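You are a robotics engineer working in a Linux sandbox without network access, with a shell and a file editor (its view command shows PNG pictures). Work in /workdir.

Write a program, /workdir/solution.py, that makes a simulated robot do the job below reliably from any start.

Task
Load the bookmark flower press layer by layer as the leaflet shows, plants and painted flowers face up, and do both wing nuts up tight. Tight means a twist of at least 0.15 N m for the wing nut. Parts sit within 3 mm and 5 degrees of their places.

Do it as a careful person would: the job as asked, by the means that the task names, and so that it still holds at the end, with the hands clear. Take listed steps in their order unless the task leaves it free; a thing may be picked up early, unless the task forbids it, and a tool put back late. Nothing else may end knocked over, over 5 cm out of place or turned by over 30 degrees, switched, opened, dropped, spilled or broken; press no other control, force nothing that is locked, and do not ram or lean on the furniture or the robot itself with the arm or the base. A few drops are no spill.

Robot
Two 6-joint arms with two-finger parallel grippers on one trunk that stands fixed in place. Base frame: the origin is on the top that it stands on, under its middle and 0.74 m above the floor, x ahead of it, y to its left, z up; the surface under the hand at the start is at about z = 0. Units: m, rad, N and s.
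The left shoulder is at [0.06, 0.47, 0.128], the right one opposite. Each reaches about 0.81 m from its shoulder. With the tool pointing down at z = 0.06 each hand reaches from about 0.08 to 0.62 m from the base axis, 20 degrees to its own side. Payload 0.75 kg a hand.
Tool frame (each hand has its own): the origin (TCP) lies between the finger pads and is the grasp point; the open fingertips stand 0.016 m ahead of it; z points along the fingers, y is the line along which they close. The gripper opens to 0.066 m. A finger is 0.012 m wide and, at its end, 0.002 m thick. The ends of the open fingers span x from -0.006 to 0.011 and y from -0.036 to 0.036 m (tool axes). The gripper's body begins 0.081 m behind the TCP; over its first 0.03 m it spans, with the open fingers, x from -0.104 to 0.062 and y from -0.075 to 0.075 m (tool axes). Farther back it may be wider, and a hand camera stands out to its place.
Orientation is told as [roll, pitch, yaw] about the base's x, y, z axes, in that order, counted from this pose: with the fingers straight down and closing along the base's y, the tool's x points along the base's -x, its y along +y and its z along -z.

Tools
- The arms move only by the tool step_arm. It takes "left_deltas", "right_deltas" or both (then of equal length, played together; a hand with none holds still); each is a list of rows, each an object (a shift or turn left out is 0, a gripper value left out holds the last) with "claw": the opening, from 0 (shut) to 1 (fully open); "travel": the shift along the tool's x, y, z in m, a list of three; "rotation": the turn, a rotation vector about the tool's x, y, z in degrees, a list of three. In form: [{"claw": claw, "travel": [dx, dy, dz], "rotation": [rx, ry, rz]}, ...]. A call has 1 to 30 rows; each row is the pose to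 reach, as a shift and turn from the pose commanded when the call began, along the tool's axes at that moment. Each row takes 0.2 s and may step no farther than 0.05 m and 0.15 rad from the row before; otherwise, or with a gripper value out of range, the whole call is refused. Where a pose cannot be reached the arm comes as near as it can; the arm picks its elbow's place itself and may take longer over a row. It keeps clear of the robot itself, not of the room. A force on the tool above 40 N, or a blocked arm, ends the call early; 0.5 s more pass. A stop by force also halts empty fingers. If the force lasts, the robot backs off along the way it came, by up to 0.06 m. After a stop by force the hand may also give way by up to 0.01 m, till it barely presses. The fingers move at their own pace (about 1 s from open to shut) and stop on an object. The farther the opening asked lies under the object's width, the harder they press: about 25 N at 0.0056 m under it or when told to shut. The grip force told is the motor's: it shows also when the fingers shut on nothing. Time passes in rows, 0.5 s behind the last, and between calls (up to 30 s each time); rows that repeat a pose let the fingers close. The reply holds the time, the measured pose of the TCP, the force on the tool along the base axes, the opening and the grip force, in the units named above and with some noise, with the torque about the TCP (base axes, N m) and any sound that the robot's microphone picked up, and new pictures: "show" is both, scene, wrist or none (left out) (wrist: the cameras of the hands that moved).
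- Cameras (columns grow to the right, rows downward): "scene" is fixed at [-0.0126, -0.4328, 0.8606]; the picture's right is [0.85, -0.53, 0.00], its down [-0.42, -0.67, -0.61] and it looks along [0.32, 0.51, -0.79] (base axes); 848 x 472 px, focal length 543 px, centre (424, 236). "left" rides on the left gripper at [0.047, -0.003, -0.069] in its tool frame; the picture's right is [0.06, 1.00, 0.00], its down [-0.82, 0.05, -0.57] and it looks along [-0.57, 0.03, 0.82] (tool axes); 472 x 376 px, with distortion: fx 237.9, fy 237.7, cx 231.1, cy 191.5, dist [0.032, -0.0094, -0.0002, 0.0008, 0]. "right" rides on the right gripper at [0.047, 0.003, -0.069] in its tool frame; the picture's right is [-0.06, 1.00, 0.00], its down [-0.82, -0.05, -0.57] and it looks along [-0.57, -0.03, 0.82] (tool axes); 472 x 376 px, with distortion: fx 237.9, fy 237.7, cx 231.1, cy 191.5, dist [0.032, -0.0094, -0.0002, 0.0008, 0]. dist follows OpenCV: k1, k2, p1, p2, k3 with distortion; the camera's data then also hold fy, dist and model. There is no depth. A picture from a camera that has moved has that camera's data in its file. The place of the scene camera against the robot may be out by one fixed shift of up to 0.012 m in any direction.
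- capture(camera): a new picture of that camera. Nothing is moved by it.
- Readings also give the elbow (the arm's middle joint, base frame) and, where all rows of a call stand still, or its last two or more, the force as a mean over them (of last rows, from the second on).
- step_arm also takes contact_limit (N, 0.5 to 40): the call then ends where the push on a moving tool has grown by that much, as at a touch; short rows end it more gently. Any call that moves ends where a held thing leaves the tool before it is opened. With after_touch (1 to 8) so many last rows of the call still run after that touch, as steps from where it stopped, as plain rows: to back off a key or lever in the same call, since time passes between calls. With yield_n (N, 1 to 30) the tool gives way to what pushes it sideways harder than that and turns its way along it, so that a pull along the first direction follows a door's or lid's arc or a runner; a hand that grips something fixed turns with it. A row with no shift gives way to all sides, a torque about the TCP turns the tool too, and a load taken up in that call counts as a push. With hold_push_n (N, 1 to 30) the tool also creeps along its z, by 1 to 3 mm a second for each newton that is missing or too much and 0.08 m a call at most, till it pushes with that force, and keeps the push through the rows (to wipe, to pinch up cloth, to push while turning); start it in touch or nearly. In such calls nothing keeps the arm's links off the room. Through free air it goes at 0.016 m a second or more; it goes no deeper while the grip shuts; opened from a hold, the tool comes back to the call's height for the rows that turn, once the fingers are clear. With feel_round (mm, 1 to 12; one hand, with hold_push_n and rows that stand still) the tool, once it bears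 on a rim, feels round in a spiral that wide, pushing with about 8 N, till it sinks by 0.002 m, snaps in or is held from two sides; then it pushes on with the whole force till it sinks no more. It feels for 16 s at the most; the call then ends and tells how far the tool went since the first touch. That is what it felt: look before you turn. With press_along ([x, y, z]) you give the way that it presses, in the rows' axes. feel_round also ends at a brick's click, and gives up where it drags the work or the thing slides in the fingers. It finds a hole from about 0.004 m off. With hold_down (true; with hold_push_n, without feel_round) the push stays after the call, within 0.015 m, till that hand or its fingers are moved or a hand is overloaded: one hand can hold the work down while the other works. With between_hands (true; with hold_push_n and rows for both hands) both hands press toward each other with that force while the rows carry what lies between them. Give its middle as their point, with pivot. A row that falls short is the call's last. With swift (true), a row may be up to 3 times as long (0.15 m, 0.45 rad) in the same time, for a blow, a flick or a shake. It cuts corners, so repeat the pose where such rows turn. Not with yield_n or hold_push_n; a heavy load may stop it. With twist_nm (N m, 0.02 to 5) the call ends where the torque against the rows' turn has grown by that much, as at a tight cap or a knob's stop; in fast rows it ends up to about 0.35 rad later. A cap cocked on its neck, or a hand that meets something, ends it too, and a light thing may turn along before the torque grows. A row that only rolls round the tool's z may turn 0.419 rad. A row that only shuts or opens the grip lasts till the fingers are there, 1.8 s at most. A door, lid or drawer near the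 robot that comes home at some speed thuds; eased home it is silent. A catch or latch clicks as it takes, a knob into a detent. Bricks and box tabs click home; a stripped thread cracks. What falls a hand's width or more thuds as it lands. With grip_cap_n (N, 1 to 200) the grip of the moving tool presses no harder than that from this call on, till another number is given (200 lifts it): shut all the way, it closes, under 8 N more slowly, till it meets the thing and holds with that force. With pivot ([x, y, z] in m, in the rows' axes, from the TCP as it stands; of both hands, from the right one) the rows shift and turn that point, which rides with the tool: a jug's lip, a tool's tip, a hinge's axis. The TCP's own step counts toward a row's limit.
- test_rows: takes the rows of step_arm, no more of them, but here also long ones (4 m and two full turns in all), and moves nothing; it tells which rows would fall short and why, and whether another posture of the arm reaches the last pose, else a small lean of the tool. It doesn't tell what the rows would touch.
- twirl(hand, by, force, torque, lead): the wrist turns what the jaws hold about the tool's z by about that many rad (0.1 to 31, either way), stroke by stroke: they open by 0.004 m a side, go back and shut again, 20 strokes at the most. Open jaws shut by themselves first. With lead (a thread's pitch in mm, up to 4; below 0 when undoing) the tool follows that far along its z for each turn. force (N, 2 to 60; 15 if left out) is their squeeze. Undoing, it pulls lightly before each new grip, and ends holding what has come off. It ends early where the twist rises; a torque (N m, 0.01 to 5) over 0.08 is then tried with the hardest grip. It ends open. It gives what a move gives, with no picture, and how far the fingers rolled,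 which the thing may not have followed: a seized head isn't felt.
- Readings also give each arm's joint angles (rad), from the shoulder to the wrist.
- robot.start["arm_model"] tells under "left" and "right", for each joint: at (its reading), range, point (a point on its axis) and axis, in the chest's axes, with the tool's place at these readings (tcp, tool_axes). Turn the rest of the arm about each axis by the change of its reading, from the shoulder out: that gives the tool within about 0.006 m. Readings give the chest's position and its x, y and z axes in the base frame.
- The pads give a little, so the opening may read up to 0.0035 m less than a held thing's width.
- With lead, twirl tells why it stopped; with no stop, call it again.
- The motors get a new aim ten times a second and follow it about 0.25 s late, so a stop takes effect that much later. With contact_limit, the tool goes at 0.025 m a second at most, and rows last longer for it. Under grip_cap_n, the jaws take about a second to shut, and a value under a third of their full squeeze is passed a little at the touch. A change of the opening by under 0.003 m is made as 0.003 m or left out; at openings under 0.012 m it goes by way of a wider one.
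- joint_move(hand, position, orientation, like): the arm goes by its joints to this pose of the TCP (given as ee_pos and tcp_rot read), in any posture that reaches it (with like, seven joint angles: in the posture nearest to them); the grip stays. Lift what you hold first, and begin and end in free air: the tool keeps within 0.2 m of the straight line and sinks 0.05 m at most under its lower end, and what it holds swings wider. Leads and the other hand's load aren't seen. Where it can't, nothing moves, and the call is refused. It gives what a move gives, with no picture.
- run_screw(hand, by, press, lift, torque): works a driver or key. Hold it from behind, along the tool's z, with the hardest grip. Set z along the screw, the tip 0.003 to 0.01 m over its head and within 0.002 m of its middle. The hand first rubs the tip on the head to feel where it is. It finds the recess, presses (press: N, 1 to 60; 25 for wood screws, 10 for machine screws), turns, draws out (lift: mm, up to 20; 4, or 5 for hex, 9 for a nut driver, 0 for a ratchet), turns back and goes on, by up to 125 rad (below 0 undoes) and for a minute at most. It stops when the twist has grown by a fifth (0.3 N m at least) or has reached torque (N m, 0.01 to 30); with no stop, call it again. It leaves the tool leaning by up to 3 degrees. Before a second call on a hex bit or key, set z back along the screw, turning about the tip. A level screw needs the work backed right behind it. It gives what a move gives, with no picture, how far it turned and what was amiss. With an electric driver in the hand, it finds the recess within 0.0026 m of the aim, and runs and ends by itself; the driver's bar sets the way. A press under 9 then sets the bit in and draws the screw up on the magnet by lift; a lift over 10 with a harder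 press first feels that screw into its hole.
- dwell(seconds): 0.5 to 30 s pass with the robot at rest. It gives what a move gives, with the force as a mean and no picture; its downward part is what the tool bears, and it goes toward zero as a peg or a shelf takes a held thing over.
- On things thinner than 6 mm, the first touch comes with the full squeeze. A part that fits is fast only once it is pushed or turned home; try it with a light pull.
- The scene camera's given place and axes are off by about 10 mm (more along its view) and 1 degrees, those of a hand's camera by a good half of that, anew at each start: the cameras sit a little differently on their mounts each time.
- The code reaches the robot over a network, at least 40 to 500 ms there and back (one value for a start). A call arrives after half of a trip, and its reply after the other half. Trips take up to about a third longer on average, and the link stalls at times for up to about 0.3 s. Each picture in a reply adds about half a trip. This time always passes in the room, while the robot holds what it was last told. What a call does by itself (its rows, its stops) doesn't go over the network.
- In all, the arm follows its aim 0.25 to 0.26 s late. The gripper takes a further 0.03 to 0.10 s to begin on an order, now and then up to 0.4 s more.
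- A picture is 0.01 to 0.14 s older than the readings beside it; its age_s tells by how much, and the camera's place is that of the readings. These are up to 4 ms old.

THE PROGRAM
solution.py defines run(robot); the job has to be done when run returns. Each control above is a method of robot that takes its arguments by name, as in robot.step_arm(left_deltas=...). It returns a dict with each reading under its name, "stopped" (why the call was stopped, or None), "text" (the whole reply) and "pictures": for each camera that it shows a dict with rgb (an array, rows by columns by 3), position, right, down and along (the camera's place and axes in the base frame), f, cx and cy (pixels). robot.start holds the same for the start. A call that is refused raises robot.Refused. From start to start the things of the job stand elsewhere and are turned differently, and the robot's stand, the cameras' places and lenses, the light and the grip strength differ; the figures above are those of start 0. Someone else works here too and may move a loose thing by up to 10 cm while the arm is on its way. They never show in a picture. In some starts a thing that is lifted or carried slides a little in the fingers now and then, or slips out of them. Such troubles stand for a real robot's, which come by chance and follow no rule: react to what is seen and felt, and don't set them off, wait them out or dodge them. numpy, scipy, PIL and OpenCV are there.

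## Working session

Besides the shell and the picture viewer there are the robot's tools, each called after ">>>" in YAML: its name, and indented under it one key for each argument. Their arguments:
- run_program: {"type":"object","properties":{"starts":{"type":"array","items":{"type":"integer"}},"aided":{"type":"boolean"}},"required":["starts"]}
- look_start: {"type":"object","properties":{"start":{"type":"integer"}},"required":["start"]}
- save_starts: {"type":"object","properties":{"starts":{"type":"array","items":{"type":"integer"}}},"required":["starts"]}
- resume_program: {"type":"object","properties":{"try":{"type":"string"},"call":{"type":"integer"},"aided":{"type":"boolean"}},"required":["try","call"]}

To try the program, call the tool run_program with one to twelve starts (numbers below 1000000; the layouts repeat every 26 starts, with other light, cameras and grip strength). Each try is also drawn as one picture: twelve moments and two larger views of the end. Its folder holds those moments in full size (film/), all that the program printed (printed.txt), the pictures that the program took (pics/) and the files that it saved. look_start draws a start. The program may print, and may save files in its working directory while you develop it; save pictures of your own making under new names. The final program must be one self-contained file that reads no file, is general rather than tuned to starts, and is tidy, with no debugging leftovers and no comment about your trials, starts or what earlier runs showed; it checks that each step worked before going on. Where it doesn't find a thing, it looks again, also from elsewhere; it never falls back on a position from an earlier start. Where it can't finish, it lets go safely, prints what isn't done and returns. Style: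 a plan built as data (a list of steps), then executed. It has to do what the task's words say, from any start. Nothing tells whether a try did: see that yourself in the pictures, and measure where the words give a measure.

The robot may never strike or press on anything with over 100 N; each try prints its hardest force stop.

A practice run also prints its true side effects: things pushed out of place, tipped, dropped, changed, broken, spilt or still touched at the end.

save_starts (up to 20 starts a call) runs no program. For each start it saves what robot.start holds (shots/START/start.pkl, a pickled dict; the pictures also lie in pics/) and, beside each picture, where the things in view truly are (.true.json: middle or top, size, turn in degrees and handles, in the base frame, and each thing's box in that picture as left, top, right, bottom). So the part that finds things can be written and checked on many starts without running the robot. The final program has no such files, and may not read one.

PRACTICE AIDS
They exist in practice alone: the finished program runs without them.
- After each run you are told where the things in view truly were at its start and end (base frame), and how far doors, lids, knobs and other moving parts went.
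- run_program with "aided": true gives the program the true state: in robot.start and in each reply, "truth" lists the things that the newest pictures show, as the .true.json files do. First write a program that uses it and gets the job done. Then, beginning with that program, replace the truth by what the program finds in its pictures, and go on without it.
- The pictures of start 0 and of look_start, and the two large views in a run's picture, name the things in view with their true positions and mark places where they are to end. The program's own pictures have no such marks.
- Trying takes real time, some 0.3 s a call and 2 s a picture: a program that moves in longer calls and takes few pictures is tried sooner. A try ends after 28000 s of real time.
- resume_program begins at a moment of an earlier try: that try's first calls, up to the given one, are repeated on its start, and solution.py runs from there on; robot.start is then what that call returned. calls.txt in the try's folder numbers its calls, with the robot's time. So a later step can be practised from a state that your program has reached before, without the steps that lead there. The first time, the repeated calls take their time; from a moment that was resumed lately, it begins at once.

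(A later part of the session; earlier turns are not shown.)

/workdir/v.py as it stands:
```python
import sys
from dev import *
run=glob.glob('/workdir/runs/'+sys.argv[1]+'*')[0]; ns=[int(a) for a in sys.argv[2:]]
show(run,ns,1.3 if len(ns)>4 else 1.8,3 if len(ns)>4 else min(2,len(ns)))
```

View /workdir/tmp/a.png

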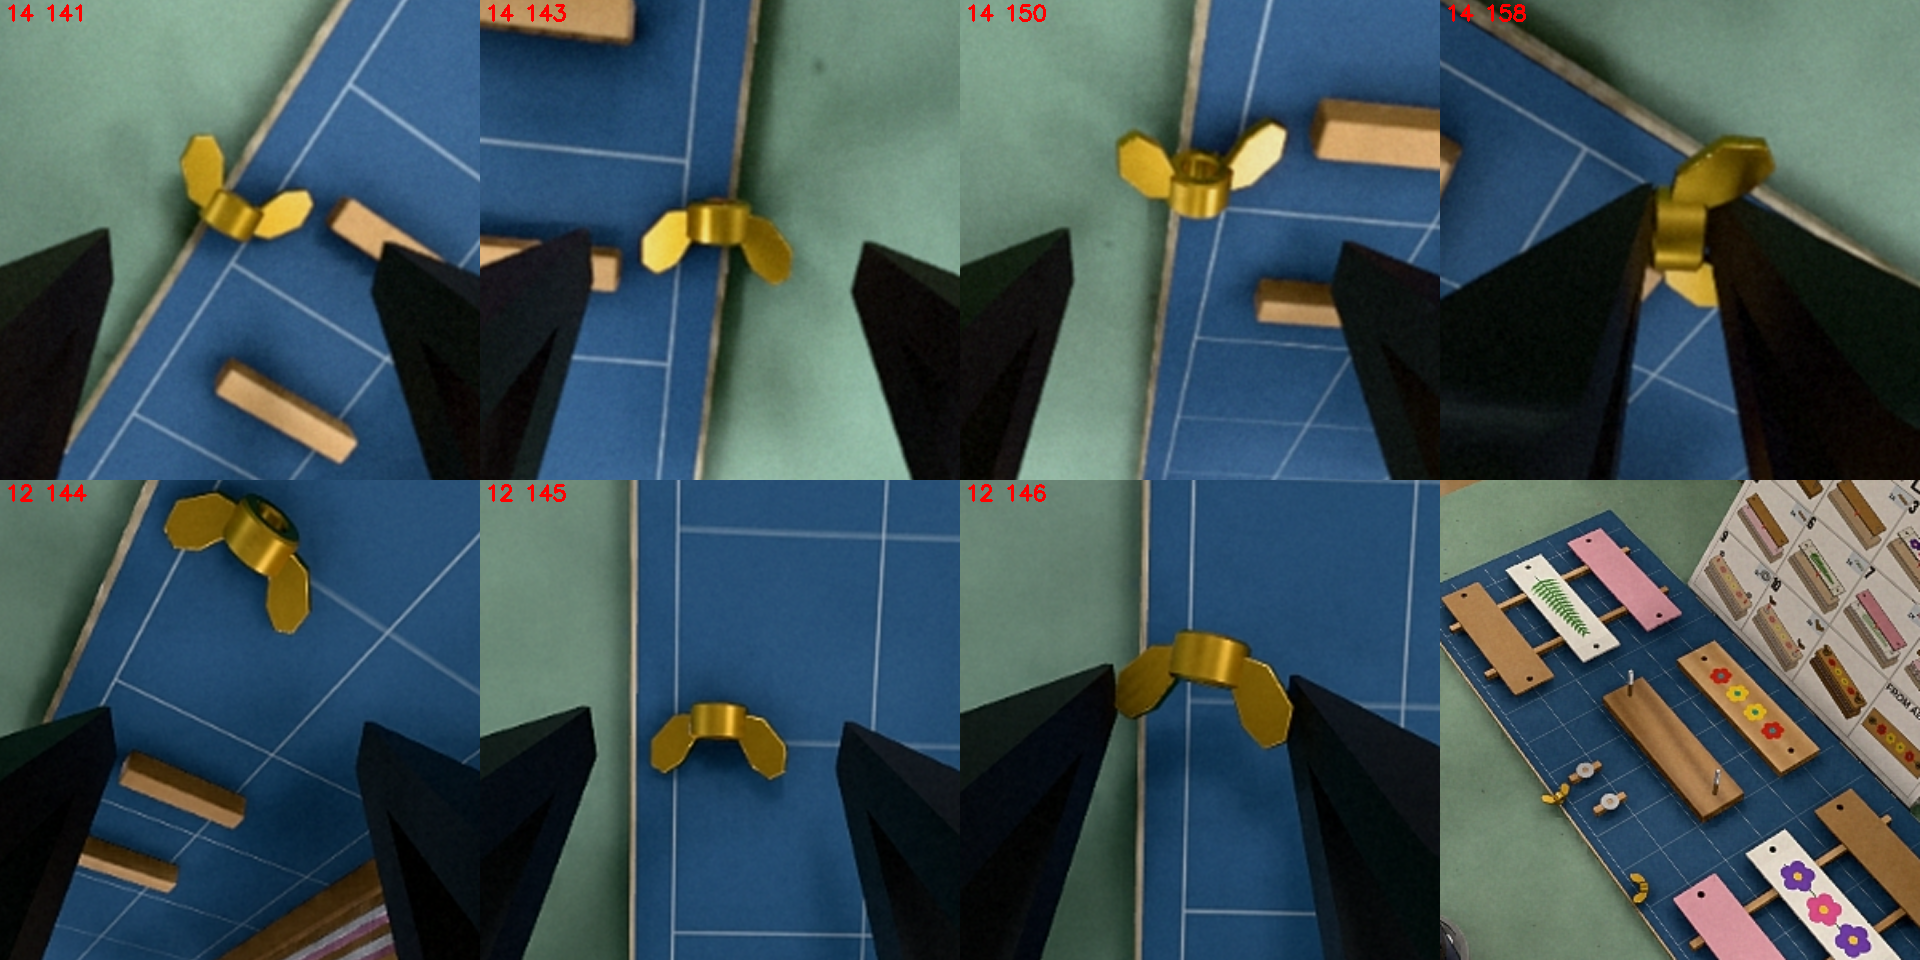

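```bash
cd /workdir; awk '/STEP \(.fasten/{f=1} f' runs/021_start17/trace.txt | grep -v "TRUTH\|NOTE\|settle\|wrench\|stroke\|on bolt" | sed -E 's/ n [0-9]+ surprise.*tool/ tool/; s/ +/ /g' | cut -c1-150 | awk '/wing nut., 1/{g=1} g' | grep -v " look " | head -120
```

```text
c308 t0 === STEP ('fasten', 'wing nut', 1)
c312 t622 noted [('wing nut', [-165.0, -152.0, 5.0])]
c313 t625 noted []
c314 t629 noted [('wing nut', [-164.0, -153.0, 4.0])]
c315 t632 noted []
c316 t636 noted [('wing nut', [-164.0, -152.0, 5.0])]
c317 t639 noted []
c318 t643 noted [('wing nut', [-164.0, -152.0, 5.0])]
c319 t647 noted []
c320 t650 noted [('wing nut', [-165.0, -152.0, 5.0])]
c321 t654 noted []
c322 t658 noted [('wing nut', [-165.0, -152.0, 7.0])]
c323 t661 noted []
c323 t661 TROUBLE the wing nut is not to be made out
c327 t672 press [-14.1 0.6] 1.00 [-14.4 0. ] 89.92 1.00 [0.8 0.2 9.3]
c327 t672 noted [('wing nut', [-166.0, -162.0, 12.0]), ('wing nut', [-4.0, -158.0, 16.0]), ('wing nut', [-2.0, 19.0, 63.0]), ('wing nut', [-26.0, -14.
c331 t686 noted [('wing nut', [-169.0, -153.0, 4.0])]
c333 t697 noted [('wing nut', [-165.0, -152.0, 6.0])]
c334 t700 noted []
c335 t706 noted []
c336 t712 noted []
c337 t716 noted [('wing nut', [-165.0, -152.0, 8.0])]
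c338 t719 noted [('wing nut', [-165.0, -153.0, 9.0])]
c338 t719 nut [-164.7 -152.3 6.8] axis [-0.72 -0.693 -0.041] wings [-0.648 0.692 -0.317] 0.86
c338 t719 plan 2.03 None pinch 0.53
c339 t732 take nut right lean 0 moved [-0.3 -0.1 0. 0.7 12.6 3.1] grip [ 0.4 0.2 10.5] 0.5262090723275721
c344 t743 gripped 0.0101 off [-1.1 1.5 0.1 0.4 -1.6 -5.5]
c345 t745 held [ 1.9 1. 3.7 3.2 -272. -2.9] 0.31
c345 t745 set down (-0.11, 0.08) [180. 0. 93.2] None 0.2571003583757791
c346 t754 held [ 1.4 1.4 2.7 3.8 -269.2 -2.3] 0.30
c356 t768 noted [('wing nut', [-113.0, 83.0, 11.0])]
c359 t781 noted [('wing nut', [-111.0, 83.0, 18.0])]
c360 t784 noted [('wing nut', [-109.0, 80.0, 8.0])]
c360 t784 nut [-110.8 83.2 14.9] axis [-0.1 -1. 0. ] wings [-1. 0.1 -0.3] 0.93
c360 t784 plan 0.88 1.5707963267948966 pinch 0.04
c361 t797 take nut left lean 0 moved [-0. 0.2 -0.2 4.9 2.6 -3.3] grip [ 3. 0. 10.5] 0.07500000000000007
c368 t807 gripped 0.0319 off [ 0.3 0.5 -0.1 -3. -1.6 2. ]
c369 t809 held [-1.4 -0.2 1.2 -7. 0.9 7.9] 0.92
c369 t809 set down (-0.11, 0.125) [ 90. 0.2 -89.8] 1.5707963267948966 0.01805203921936689
c370 t814 held [0. 0. 0. 2.5 7.3 1.2] 0.92
c375 t823 noted [('wing nut', [-108.0, 128.0, 18.0])]
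c376 t831 noted [('wing nut', [-107.0, 126.0, 4.0])]
c377 t834 noted [('wing nut', [-107.0, 127.0, 16.0])]
c377 t834 nut [-107.6 127.4 16.8] axis [-0.098 -0.871 -0.481] wings [-1. 0.1 0. ] 0.84
c377 t834 plan 0.85 -1.5707963267948966 pinch 0.05
c378 t844 take nut left lean 15 moved [-0.2 -0.1 -0.1 5.1 -3.1 3.4] grip [-0.3 0. 13.7] 0.0
c382 t850 gripped 0.0325 off [ 0.2 -0.1 -0.1 1.9 0.4 -1.7]
c383 t852 held [ 0.3 0.2 -0.3 -4.2 -5.7 -4.5] 0.98
c383 t852 set down (-0.11, 0.125) [270. 13.3 103.3] -1.5707963267948966 0.03364434443342883
c384 t858 held [ 0.1 -0. -0.4 -1.4 0.8 1.3] 0.94
c389 t867 noted [('wing nut', [-110.0, 128.0, 16.0])]
c390 t872 noted [('wing nut', [-109.0, 126.0, 3.0])]
c391 t875 noted [('wing nut', [-109.0, 128.0, 16.0])]
c391 t875 nut [-109.6 127.8 16.6] axis [-0.015 -0.875 -0.484] wings [ 1. -0. -0.] 0.86
c391 t875 plan 0.88 -1.5707963267948966 pinch 0.00
c392 t885 take nut left lean 30 moved [-0.2 0.2 -0.1 -3.1 -3.4 3.9] grip [-0.6 -0. 14.3] 0.07500000000000007
c399 t895 gripped 0.0325 off [ 0.2 -0.7 0.3 -7.9 6.9 7.6]
c400 t897 held [ 0.3 0. -0.3 8.5 -7.2 -6.2] 0.92
c400 t897 set down (-0.11, 0.125) [270. -1. 89.] -1.5707963267948966 0.020070147641484515
c401 t903 held [ -0.5 0.1 0.7 -3.4 -31. 0.2] 0.82
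c407 t913 noted [('wing nut', [-110.0, 129.0, 16.0])]
c408 t917 noted [('wing nut', [-110.0, 129.0, 15.0])]
c409 t921 noted [('wing nut', [-110.0, 129.0, 16.0])]
c409 t921 nut [-110. 129. 16.6] axis [-0.012 -0.875 -0.483] wings [-1. 0. 0.] 0.84
c409 t921 plan 0.88 -1.5707963267948966 pinch 0.00
c410 t931 take nut left lean 30 moved [-0.2 0.2 -0.2 -0.5 -1.1 2.5] grip [-0.6 -0. 14.2] 0.07500000000000007
c414 t937 gripped 0.0325 off [-0.6 -0.6 -0.1 -3.3 1.6 -5. ]
c415 t939 held [ 0.2 -0.6 0.2 -1.6 -8.8 0.6] 0.94
c415 t939 set down (-0.11, 0.125) [270. -1.4 88.6] -1.5707963267948966 0.016805540846340672
c416 t946 held [ -0.6 0.1 0.8 -7.6 -27.9 0.4] 0.82
c424 t958 noted [('wing nut', [-109.0, 128.0, 16.0])]
c425 t962 noted [('wing nut', [-108.0, 127.0, 3.0])]
c426 t966 noted [('wing nut', [-108.0, 128.0, 16.0])]
c426 t966 nut [-108.4 128.4 16.8] axis [-0.022 -0.875 -0.484] wings [ 1. -0. -0.] 0.85
c426 t966 plan 0.88 -1.5707963267948966 pinch 0.01
c427 t975 take nut left lean 30 moved [-0.2 0.2 -0.1 -2.3 -2.2 4.9] grip [-0.6 0. 14.2] 0.07500000000000007
c431 t982 gripped 0.0325 off [-0. -0.4 1. -5.4 -1.1 2.6]
c432 t984 held [ -0.1 -0. -0.2 -0.9 -13.9 -2.5] 0.91
c432 t984 set down (-0.11, 0.125) [270. -1.5 88.5] -1.5707963267948966 0.015308802269516097
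c433 t990 held [ -0.5 0.1 0.6 -2.5 -21.5 0.2] 0.76
c439 t1000 noted [('wing nut', [-110.0, 121.0, -1.0])]
c440 t1004 noted [('wing nut', [-109.0, 128.0, 4.0])]
c441 t1008 noted [('wing nut', [-110.0, 129.0, 16.0])]
c441 t1008 nut [-110.1 128.9 16.9] axis [-0.027 -0.877 -0.479] wings [-1. 0. 0.] 0.83
c441 t1008 plan 0.80 -1.5707963267948966 pinch 0.01
c442 t1017 take nut left lean 30 moved [-0.2 0.1 -0.1 -2.2 -1.6 3.4] grip [-0.2 0. 13.8] 0.0
c446 t1023 gripped 0.0325 off [-1.2 -0.9 0.2 -0.8 2.3 0.7]
c447 t1025 held [ 0.3 -1.1 0.5 -8.5 -8.5 9.1] 0.94
c447 t1025 set down (-0.11, 0.125) [270. -1.8 88.2] -1.5707963267948966 0.005798099313668659
c448 t1031 held [ -0.7 0.1 1. -4.2 -26.9 -2.4] 0.82
c453 t1039 noted [('wing nut', [-110.0, 128.0, 16.0])]
c454 t1044 noted [('wing nut', [-110.0, 128.0, 15.0])]
c455 t1047 noted [('wing nut', [-109.0, 128.0, 16.0])]
c455 t1047 nut [-109.5 128.2 16.7] axis [-0.026 -0.873 -0.487] wings [ 1. -0. -0.] 0.85
c455 t1047 plan 0.88 -1.5707963267948966 pinch 0.01
c456 t1057 take nut left lean 30 moved [-0.2 0.2 -0.1 -0.8 -0.3 2.7] grip [-0.6 -0. 14.3] 0.07500000000000007
c459 t1062 gripped 0.0325 off [-0.6 0.5 0.4 -1.6 5.3 -1.7]
c460 t1064 held [ 0. -0.7 -0.1 -1. -11. -1.9] 0.93
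c460 t1064 set down (-0.11, 0.125) [270. -1.4 88.6] -1.5707963267948966 0.0229778113686119
c461 t1070 held [ -0.9 0.1 1.3 -1.8 -27.6 1.5] 0.78
c467 t1080 noted [('wing nut', [-110.0, 128.0, 16.0])]
c468 t1084 noted [('wing nut', [-109.0, 127.0, 3.0])]
c469 t1088 noted [('wing nut', [-110.0, 128.0, 16.0])]
c469 t1088 nut [-109.7 128.5 16.8] axis [-0.003 -0.875 -0.483] wings [-1. -0. 0.] 0.84
c469 t1088 plan 0.85 -1.5707963267948966 pinch 0.00
c470 t1097 take nut left lean 15 moved [-0.2 -0.1 -0.1 3.2 -4. 3. ] grip [-0.3 0. 13.8] 0.0
c474 t1104 gripped 0.0325 off [-1.5 -0.7 -0.2 2.3 0.8 -1.9]
c475 t1106 held [ 0.4 -1.2 0.3 -11.8 -9.3 16.8] 1.00
c475 t1106 set down (-0.11, 0.125) [270. 13.3 103.3] -1.5707963267948966 0.005733513789851608
c476 t1112 held [ 0.2 0. -0.6 -3.9 4.6 5.5] 0.97
c482 t1122 noted [('wing nut', [-112.0, 130.0, 6.0])]
c483 t1127 noted [('wing nut', [-112.0, 135.0, 17.0])]
c484 t1131 noted [('wing nut', [-110.0, 132.0, 7.0])]
c484 t1131 nut [-112.2 134.7 14.7] axis [-0. -1. 0.] wings [ 1. -0. 0.3] 0.89
c484 t1131 plan 0.41 0 pinch 0.00
c485 t1140 take nut left lean 38 moved [-0. 0. -0. 8.7 -0.1 -0.9] grip [ 1.7 0. 11.3] 0.07500000000000007
c488 t1146 gripped 0.0316 off [-1.5 -1.3 -0.4 -1.3 6.8 -5.1]
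c489 t1148 held [ -0.9 -1.2 2.2 -24.8 1.2 15.6] 0.71
c489 t1148 set down (0.07, 0.11) [270. 46. 50.8] 0 0.33358443791381076
c490 t1155 held [ 0.3 0.2 -1. -4.8 -8.5 -6.4] 0.96
```

```bash
cd /workdir; python v.py 021_start17 129 130 131 132 133 134
```

```text
(no output)
```

View /workdir/tmp/a.png

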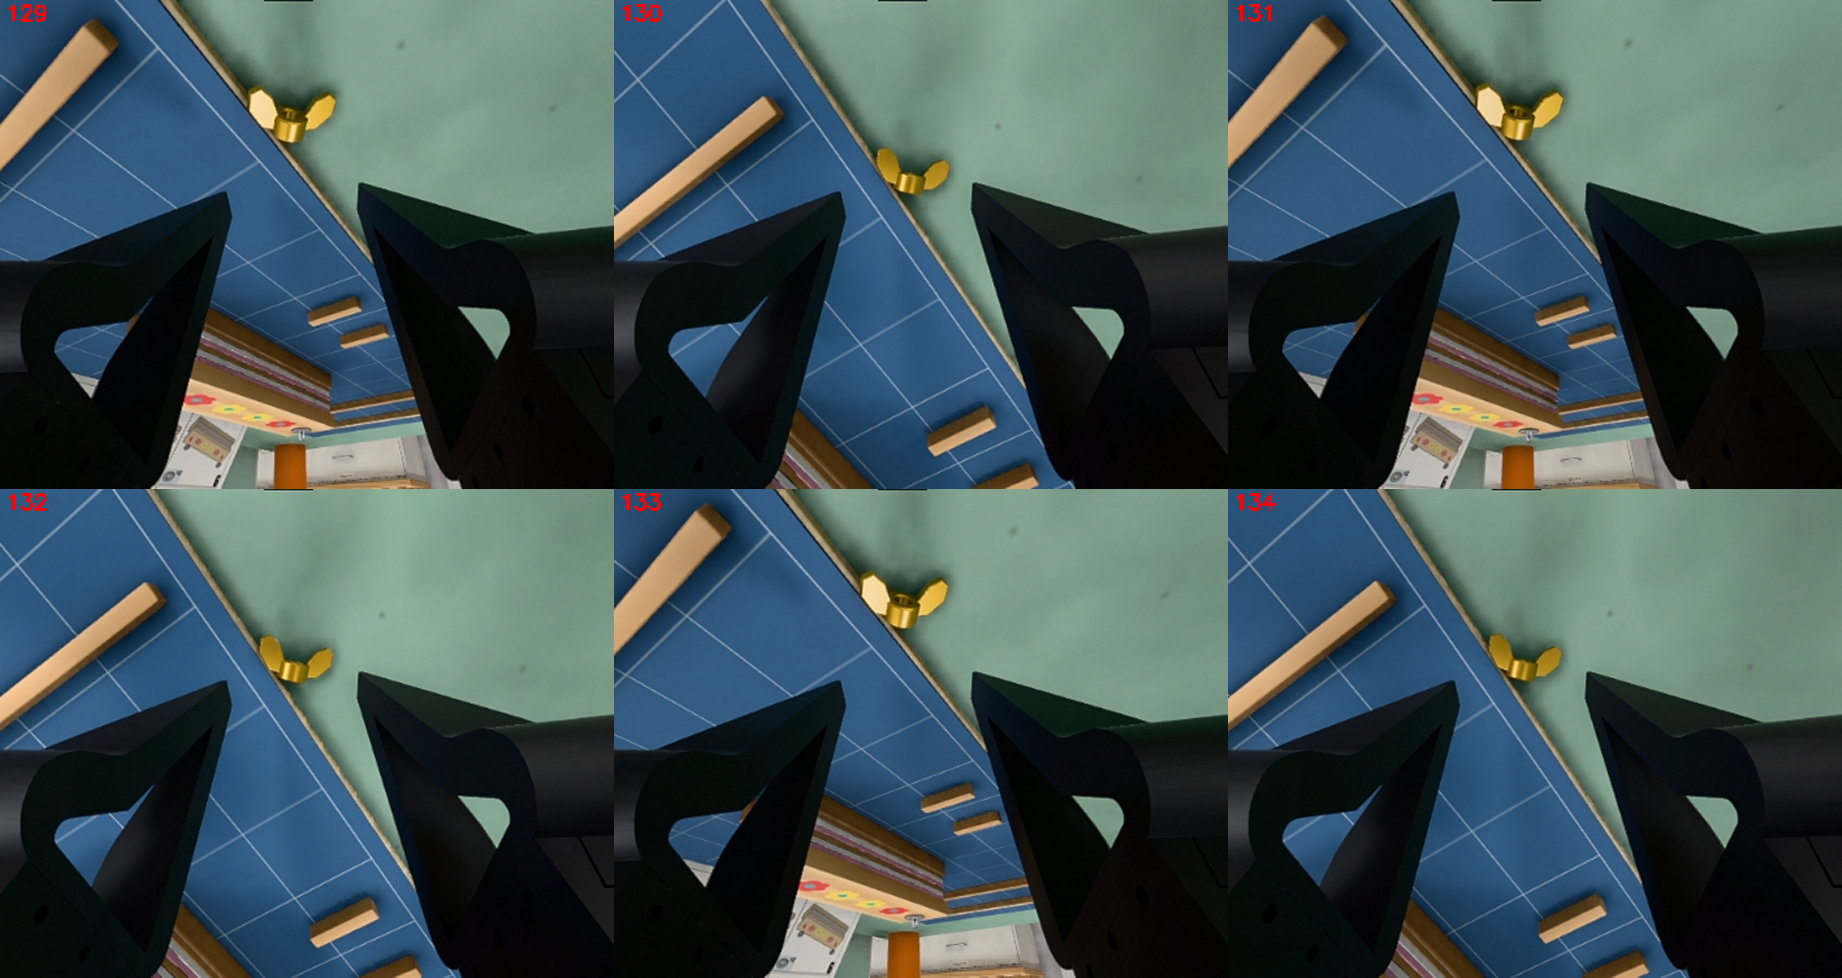

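```bash
cd /workdir; for d in runs/021_*; do echo "$d: $(awk '/STEP \(.fasten/{n++} n==3&&/stroke|pushed|on bolt/{ $1="";$2=""; gsub(/ +/," "); printf "%s |", substr($0,1,52)}' $d/trace.txt | cut -c1-400)"; done; for d in runs/021_*; do echo "$d: $(awk '/STEP \(.fasten/{n++; printf " || "} n>0&&/pushed/{printf "%s/%.2f ", $4,$5}' $d/trace.txt)"; done
```

```text
runs/021_start1:  on bolt [-11.3 -81.7 60.3] off [-0.32 -0.552 0.672] | on bolt [-11.1 -81.7 59.7] off [-0.039 -0.072 -0.60 | stroke 0.03 of 2.67 turned 40.4 False twist -0.06 g | on bolt [-11.5 -82. 60. ] off [-0.338 -0.282 0.255] | on bolt [-11.5 -82. 60. ] off [-0.013 -0.007 0.056] | pushed 1.06 0.5347516689664936 |
runs/021_start10: 
runs/021_start12:  on bolt [ -7.1 -80.2 60.3] off [-0.706 0.238 0.546] | on bolt [ -7.1 -79.9 59.8] off [-0.5 1.5 -0.5] -0 [ | stroke 0.08 of 2.69 turned 40.5 False twist -0.10 g | on bolt [ -7.1 -80.1 59.8] off [ 0.02 -0.116 0.066] | on bolt [ -7.1 -80. 59.8] off [-0.004 0.043 0.01 ]  | pushed 1.02 0.4701957764323845 |
runs/021_start14:  on bolt [-18.4 -82.7 60.2] off [-1.3 0.2 0.6] 8 ['0 | on bolt [-18.1 -82.6 59.6] off [-0.8 1.2 -0.6] 0 [' | stroke 0.06 of 2.26 turned 44.2 False twist -0.08 g | on bolt [-17.8 -82.8 59.8] off [ 0.36 -0.181 0.14 ] | on bolt [-17.8 -82.8 59.8] off [-0.016 -0.016 0.053 | pushed 1.01 0.6722874140177449 |
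runs/021_start15:  on bolt [-18.5 -82.3 60.1] off [-1.2 0.3 0.3] 9 ['0 | on bolt [-18.4 -82.1 59.6] off [-0.9 2. -0.5] 0 ['0 | stroke 0.07 of 2.86 turned 40.3 False twist -0.11 g | on bolt [-18.4 -82. 59.7] off [-0.008 0.072 0.051]  | on bolt [-18.3 -82.1 59.7] off [ 0.024 -0.067 0.009 | on bolt [-23.8 -83.2 60.1] off [-1. 1.3 0.4] -8 ['0 | on bolt [-24.1 -82.9 59.8] off [-1.3 2.2 -0.3] -0 [ | stroke 0.05 of 2.82 t
runs/021_start17:  on bolt [-13.7 -81.2 60.3] off [-1.4 0.2 0.5] 11 [' | on bolt [-13.7 -81.1 60. ] off [-1.1 1.2 -0.3] 0 [' | stroke 0.09 of 2.67 turned 40.6 False twist -0.12 g | on bolt [-13.6 -81. 59.8] off [ 0.111 0.096 -0.174] | on bolt [-13.6 -81. 59.8] off [ 0.005 0.047 -0.059] | pushed 1.03 0.44487015573755045 |
runs/021_start2:  on bolt [-23.2 -85.5 60.3] off [-1.3 -0.5 0.5] 10 [ | on bolt [-23.1 -85.2 59.5] off [-1.1 0.7 -0.7] 0 [' | stroke 0.05 of 2.74 turned 44.1 False twist -0.16 g | on bolt [-23. -85.5 59.7] off [ 0.091 -0.284 0.21 ] | on bolt [-23. -85.5 59.7] off [ 0.025 -0.004 -0.05  | pushed 1.05 0.43013986753491945 |
runs/021_start20:  on bolt [-16.9 -80.6 60.3] off [-1.2 -0.1 0.7] 10 [ | on bolt [-16.9 -80.3 59.8] off [-1. 0.8 -0.5] -0 [' | stroke 0.04 of 2.39 turned 40.9 False twist -0.07 g | on bolt [-17. -80.3 59.5] off [-0.12 -0.013 -0.262] | pushed 0.99 0.48644704047418297 |
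runs/021_start21:  on bolt [-11.3 -82.8 60.4] off [-1.3 0.9 0.7] 8 ['0 | on bolt [-11.3 -82.6 59.7] off [-1. 1.9 -0.7] 0 ['0 | stroke 0.05 of 2.82 turned 40.3 False twist -0.13 g | on bolt [-11.3 -82.8 60.1] off [ 0.028 -0.122 0.382 | pushed 1.07 0.413537443529864 |
runs/021_start24:  on bolt [-17.6 -78.4 60. ] off [0.038 0.628 0.395]  | on bolt [-17.9 -77.7 59.6] off [-0.2 2.2 -0.4] 0 [' | stroke 0.07 of 2.56 turned 40.7 False twist -0.07 g | on bolt [-17.9 -77.8 59.7] off [-0.032 -0.145 0.159 | on bolt [-17.9 -77.7 59.7] off [ 0.04 0.092 -0.072] | pushed 1.03 0.39317912484411116 |
runs/021_start3:  on bolt [ -8.6 -81.1 60.3] off [-0.3 1.1 0.8] 8 ['0 | on bolt [ -8.7 -81.3 59.6] off [-0.5 1.6 -0.7] 0 [' | stroke 0.12 of 4.93 turned 41.6 False twist -0.05 g | on bolt [ -8.8 -81.4 59.5] off [-0.055 -0.128 -0.06 | on bolt [ -8.8 -81.5 59.5] off [ 0.014 -0.032 -0.00 | pushed 1.02 0.43084005678063797 |
runs/021_start4:  on bolt [-14.2 -80.2 60.6] off [-1.1 -0.3 0.9] 9 [' | on bolt [-14.1 -80.2 59.7] off [-0.8 1.6 -0.9] 0 [' | stroke 0.05 of 2.83 turned 40.4 False twist -0.07 g | on bolt [-14.4 -80.4 59.8] off [-0.26 -0.158 0.107] | on bolt [-14.3 -80.3 59.6] off [ 0.068 0.032 -0.127 | pushed 1.05 0.38335147719419677 |
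runs/021_start1:  || 0.92/0.46  || 0.97/0.47  || 1.06/0.53 
runs/021_start10: 
runs/021_start12:  || 0.91/0.54  || 0.96/0.50  || 1.02/0.47 
runs/021_start14:  || 3.95/0.00 0.99/0.45  || 1.01/0.39  || 1.01/0.67 
runs/021_start15:  || 0.95/0.42  || 0.94/0.45  || 1.04/0.45 
runs/021_start17:  || 0.99/0.40  || 0.93/0.39  || 1.03/0.44 
runs/021_start2:  || 4.37/0.00 0.98/0.38  || 0.95/0.43  || 1.05/0.43 
runs/021_start20:  || 1.07/0.48  || 0.90/0.43  || 0.99/0.49 
runs/021_start21:  || 3.11/0.39  || 0.98/0.53  || 1.07/0.41 
runs/021_start24:  || 1.02/0.52  || 1.13/0.49  || 1.03/0.39 
runs/021_start3:  || 3.27/0.00 1.54/0.45  || 1.03/0.41  || 1.02/0.43 
runs/021_start4:  || 0.98/0.46  || 0.85/0.44  || 1.05/0.38 
```

```bash
cd /workdir; for d in runs/021_*; do echo "$d: $(awk '/STEP \(.fasten/{n++; printf " || "} n>0&&/TRUTH/&&!/TROUB/{ if($0~/nut/&&$0~/0.069|0.068/) printf "nut y%s yaw %s, ", $7,$9; if($0~/press base/) printf "base %s", $9}' $d/trace.txt)"; done; grep -h "TRUTH wing" runs/021_start3/trace.txt | tail -3
```

```text
runs/021_start1:  || nut y-0.098, yaw 150.0, base -89.0 || nut y-0.098, yaw 150.0, base -89.0nut y-0.098, yaw 150.0, base -89.0nut y0.069, yaw 164.0, nut y-0.097, yaw 148.0, base -90.0 || nut y0.069, yaw 164.0, nut y-0.097, yaw 147.0, base -90.0
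runs/021_start10: 
runs/021_start12:  || nut y-0.094, yaw -36.0, base -92.0 || nut y-0.094, yaw -36.0, base -92.0nut y0.071, yaw 39.0, nut y-0.095, yaw -36.0, base -92.0 || nut y0.071, yaw 39.0, nut y-0.095, yaw -36.0, base -92.0
runs/021_start14:  || nut y0.001, yaw -49.0, base -92.0 || nut y0.001, yaw -49.0, base -92.0nut y0.0, yaw -49.0, base -92.0nut y0.168, yaw -4.0, nut y0.002, yaw -49.0, base -92.0 || nut y0.168, yaw -5.0, nut y0.002, yaw -50.0, base -92.0
runs/021_start15:  || nut y-0.099, yaw 159.0, base -91.0 || nut y-0.099, yaw 159.0, base -91.0nut y0.069, yaw -1.0, nut y-0.097, yaw 159.0, base -91.0 || nut y0.068, yaw -2.0, nut y-0.098, yaw 157.0, base -92.0nut y0.067, yaw -4.0, nut y-0.098, yaw 156.0, base -94.0
runs/021_start17:  || nut y-0.097, yaw -30.0, base -90.0 || nut y-0.097, yaw -30.0, base -90.0nut y-0.097, yaw -30.0, base -90.0nut y-0.096, yaw -30.0, nut y0.07, yaw -1.0, base -90.0 || nut y-0.096, yaw -31.0, nut y0.07, yaw -1.0, base -91.0
runs/021_start2:  || nut y-0.103, yaw 149.0, base -91.0 || nut y-0.1, yaw 148.0, nut y0.065, yaw -151.0, base -92.0 || nut y-0.1, yaw 148.0, nut y0.066, yaw -151.0, base -92.0
runs/021_start20:  || base -90.0nut y-0.046, yaw -46.0, base -91.0 || nut y0.12, yaw 178.0, nut y-0.045, yaw -48.0, base -93.0 || nut y0.12, yaw 178.0, nut y-0.045, yaw -49.0, base -94.0
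runs/021_start21:  || nut y-0.098, yaw 151.0, base -90.0 || nut y0.068, yaw -147.0, nut y-0.098, yaw 150.0, base -91.0 || nut y0.068, yaw -147.0, nut y-0.098, yaw 150.0, base -91.0
runs/021_start24:  || nut y-0.098, yaw 137.0, base -90.0 || nut y-0.098, yaw 137.0, base -90.0nut y-0.098, yaw 137.0, base -90.0nut y0.073, yaw 43.0, nut y-0.093, yaw 137.0, base -90.0 || nut y0.073, yaw 42.0, nut y-0.093, yaw 136.0, base -90.0
runs/021_start3:  || nut y-0.097, yaw 96.0, base -91.0 || nut y0.07, yaw 163.0, nut y-0.096, yaw 98.0, base -91.0 || nut y0.07, yaw 163.0, nut y-0.096, yaw 96.0, base -91.0
runs/021_start4:  || base -90.0nut y-0.096, yaw -22.0, base -90.0 || nut y-0.096, yaw -22.0, base -90.0nut y0.071, yaw -2.0, nut y-0.095, yaw -22.0, base -90.0 || nut y0.071, yaw -2.0, nut y-0.095, yaw -23.0, base -90.0
c508 t0    TRUTH wing nut [0.367, -0.096, 0.069] 98.0 0 
c544 t0    TRUTH wing nut [0.368, 0.07, 0.069] 163.0 0 
c544 t0    TRUTH wing nut [0.366, -0.096, 0.069] 96.0 0 
```

```bash
cd /workdir; for d in runs/021_*; do grep -v "TRUTH\|NOTE\| look \|settle\|noted" $d/trace.txt | grep -A4 "plan .* None" | grep -v "^--" | sed -E 's/ +/ /g; s/moved \[.*\] grip/grip/' | cut -c1-95 | sed "s/^/${d:14} /" ; done
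```

```text
1 c356 t648 plan 1.71 None pinch 0.21
1 c357 t656 take nut left lean 0 grip [ 6.4 1.7 10.2] 0.2080933716073522
1 c363 t664 gripped 0.0118 off [ 0.2 0.5 -0.1 0.3 2. 2. ]
1 c364 t666 held [ 0.7 1.7 -7.2 -4.3 -1. 0.5] 0.23
1 c364 t666 set down (-0.135, 0.1) [ 0. 0. -89.4] None 0.00011753376011007788
1 c387 t748 plan 1.66 None pinch 0.16
1 c388 t757 take nut left lean 0 grip [ 5.7 -2.2 9.8] 0.1637788235175653
1 c391 t763 gripped 0.0107 off [ 1.6 -0.4 -0.1 1.7 2. 0.9]
1 c392 t764 held [ -8.6 -3.2 13. 4.3 -233.6 -35.7] 0.61
1 c392 t764 set down (-0.135, 0.1) [ 180. 0. -102.4] None 0.0003208559652602805
12 c368 t734 plan 1.78 None pinch 0.28
12 c369 t742 take nut left lean 0 grip [-1.5 -2.8 9.2] 0.2804851842113075
12 c373 t752 gripped 0.0105 off [ 0.8 -1.6 0.4 -4. -3.5 -1.3]
12 c374 t754 held [ 0.9 -4.7 3.2 -60.1 249.3 34.5] 0.52
12 c374 t754 set down (-0.135, 0.1) [ 0. 0. 104.2] None 5.0110882618481516e-05
14 c449 t1048 plan 1.80 None pinch 0.30
14 c450 t1058 take nut left lean 0 grip [-0.5 1.6 10.5] 0.3014871304109438
14 c454 t1069 gripped 0.0096 off [ 0.5 -0.1 0.9 -1.7 -2.1 2.1]
14 c455 t1071 held [ 3.4 0.5 3.8 18.8 48.4 2. ] 0.35
14 c455 t1071 set down (-0.135, -0.1) [30. 0. 88.6] None 0.00040116658472122424
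15 c371 t670 plan 1.70 None pinch 0.20
15 c372 t678 take nut left lean 0 grip [-0.3 -3.4 9.5] 0.1988371909380436
15 c379 t687 gripped 0.0133 off [ 0.6 -0. -1. 0. -2.1 4.6]
15 c380 t689 held [ -0.5 -2. 1.8 -43.1 7.2 59.9] 0.69
15 c380 t689 set down (-0.135, 0.1) [ 0. 0. -148.7] None 0.00013508275891069844
17 c338 t719 plan 2.03 None pinch 0.53
17 c339 t732 take nut right lean 0 grip [ 0.4 0.2 10.5] 0.5262090723275721
17 c344 t743 gripped 0.0101 off [-1.1 1.5 0.1 0.4 -1.6 -5.5]
17 c345 t745 held [ 1.9 1. 3.7 3.2 -272. -2.9] 0.31
17 c345 t745 set down (-0.11, 0.08) [180. 0. 93.2] None 0.2571003583757791
2 c365 t766 plan 2.00 None pinch 0.50
2 c366 t778 take nut right lean 0 grip [11.2 -0.5 9.4] 0.5049351489362934
2 c371 t786 gripped 0.0253 off [-0.2 0.4 -0.3 -3. 3.4 2.2]
2 c372 t788 held [ 0.1 -0.1 -0.5 8.9 -2.6 0.4] 0.89
2 c372 t788 set down (-0.11, 0.08) [210. 0. -81.1] None 0.23900274168538593
20 c271 t467 plan 1.74 None pinch 0.24
20 c272 t477 take nut right lean 0 grip [6.8 3.5 8.9] 0.24230768233923614
20 c276 t484 gripped 0.0116 off [ 1.7 -0.7 -0.6 -2.2 -2.6 -2.3]
20 c277 t486 held [ -2.4 0.5 6.6 2.9 -65.5 11.1] 0.63
20 c277 t486 set down (-0.135, -0.1) [ 180. 0. -175.5] None 0.0008222174451721909
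24 c464 t888 plan 3.74 None pinch 2.24
24 c465 t895 take nut left lean 0 grip [-3.8 0. 17.8] 2.2385542416285373
24 c469 t901 gripped 0.0253 off [-0.4 0.3 0.5 5.4 2.5 -2.9]
24 c470 t903 TROUBLE the left arm stopped: stopped in row 4 (left hand): the held thing left the t
24 c475 t911 press [-13.1 -0.4] 0.95 [-13. -0.1] 89.79 1.00 [0.8 0.2 9.3]
24 c485 t948 plan 1.82 None pinch 0.32
24 c486 t957 take nut left lean 0 grip [-2.2 -0.5 10. ] 0.31703402424915605
24 c490 t966 gripped 0.0105 off [-1. -1.1 1.5 -4.9 -1.5 -8.3]
24 c491 t968 held [ 2.7 -1.1 14.6 -26.7 -35.5 26.1] 0.18
24 c491 t968 set down (-0.135, 0.1) [ 0. 0. 88.7] None 0.0001788734601838371
24 c506 t1022 plan 1.60 None pinch 0.10
24 c507 t1031 take nut left lean 0 grip [1.4 2.8 9.9] 0.09702153027301315
24 c512 t1042 gripped 0.0105 off [ 0.9 -1.6 0.7 -10.6 -2.8 2.7]
24 c513 t1044 held [ -0.9 4.7 8. 42.3 -240.2 -41.1] 0.39
24 c513 t1044 set down (-0.135, 0.1) [180. 0. 99.] None 0.0002736097431041529
4 c232 t406 plan 2.10 None pinch 0.60
4 c233 t413 take nut right lean 0 grip [-6.8 0. 9.7] 0.5982126136850795
4 c239 t422 gripped 0.0203 off [-6.3 1.5 0.5 -2.1 2.2 7. ]
4 c240 t423 TROUBLE the right arm stopped: stopped in row 3 (right hand): the held thing left the
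4 c245 t434 press [-16.2 1.4] 1.00 [-15.6 2.2] 90.32 0.97 [0.3 0.2 3.3]
4 c250 t453 plan 2.12 None pinch 0.62
4 c251 t461 take nut right lean 0 grip [-7.3 0. 9.9] 0.6201856249601518
4 c258 t471 gripped 0.0168 off [-0.7 -0.3 0.1 1.3 4.2 12.6]
4 c259 t473 held [ 0. -0. 0. -0. -0. -0.] 0.00
4 c259 t473 set down (-0.135, -0.1) [ 0. 0. 86.1] None 0.00046227323767791264
4 c395 t795 plan 1.84 None pinch 0.34
4 c396 t807 take nut left lean 0 grip [-2.3 0.4 9.5] 0.33836095607835526
4 c400 t813 gripped 0.0252 off [ 1. 1.5 0.2 -2.9 1.8 -0. ]
4 c401 t815 held [ -1.7 -1.9 0.3 -172.8 176.5 -12.7] 0.95
4 c401 t815 set down (-0.135, 0.1) [180. 0. 91.9] None 0.00010203513623121553
4 c414 t855 plan 1.55 None pinch 0.05
4 c415 t864 take nut left lean 0 grip [ 3.5 -3.6 12.8] 0.047958501887842224
4 c421 t874 gripped 0.0101 off [-1.1 -0.1 0.4 -2.2 0.5 5.8]
4 c422 t875 held [ -5. -2.3 6. 8.1 82.4 -13.6] 0.34
4 c422 t875 set down (-0.135, 0.1) [ 30. 0. -171.] None 0.00014085893369446547
```

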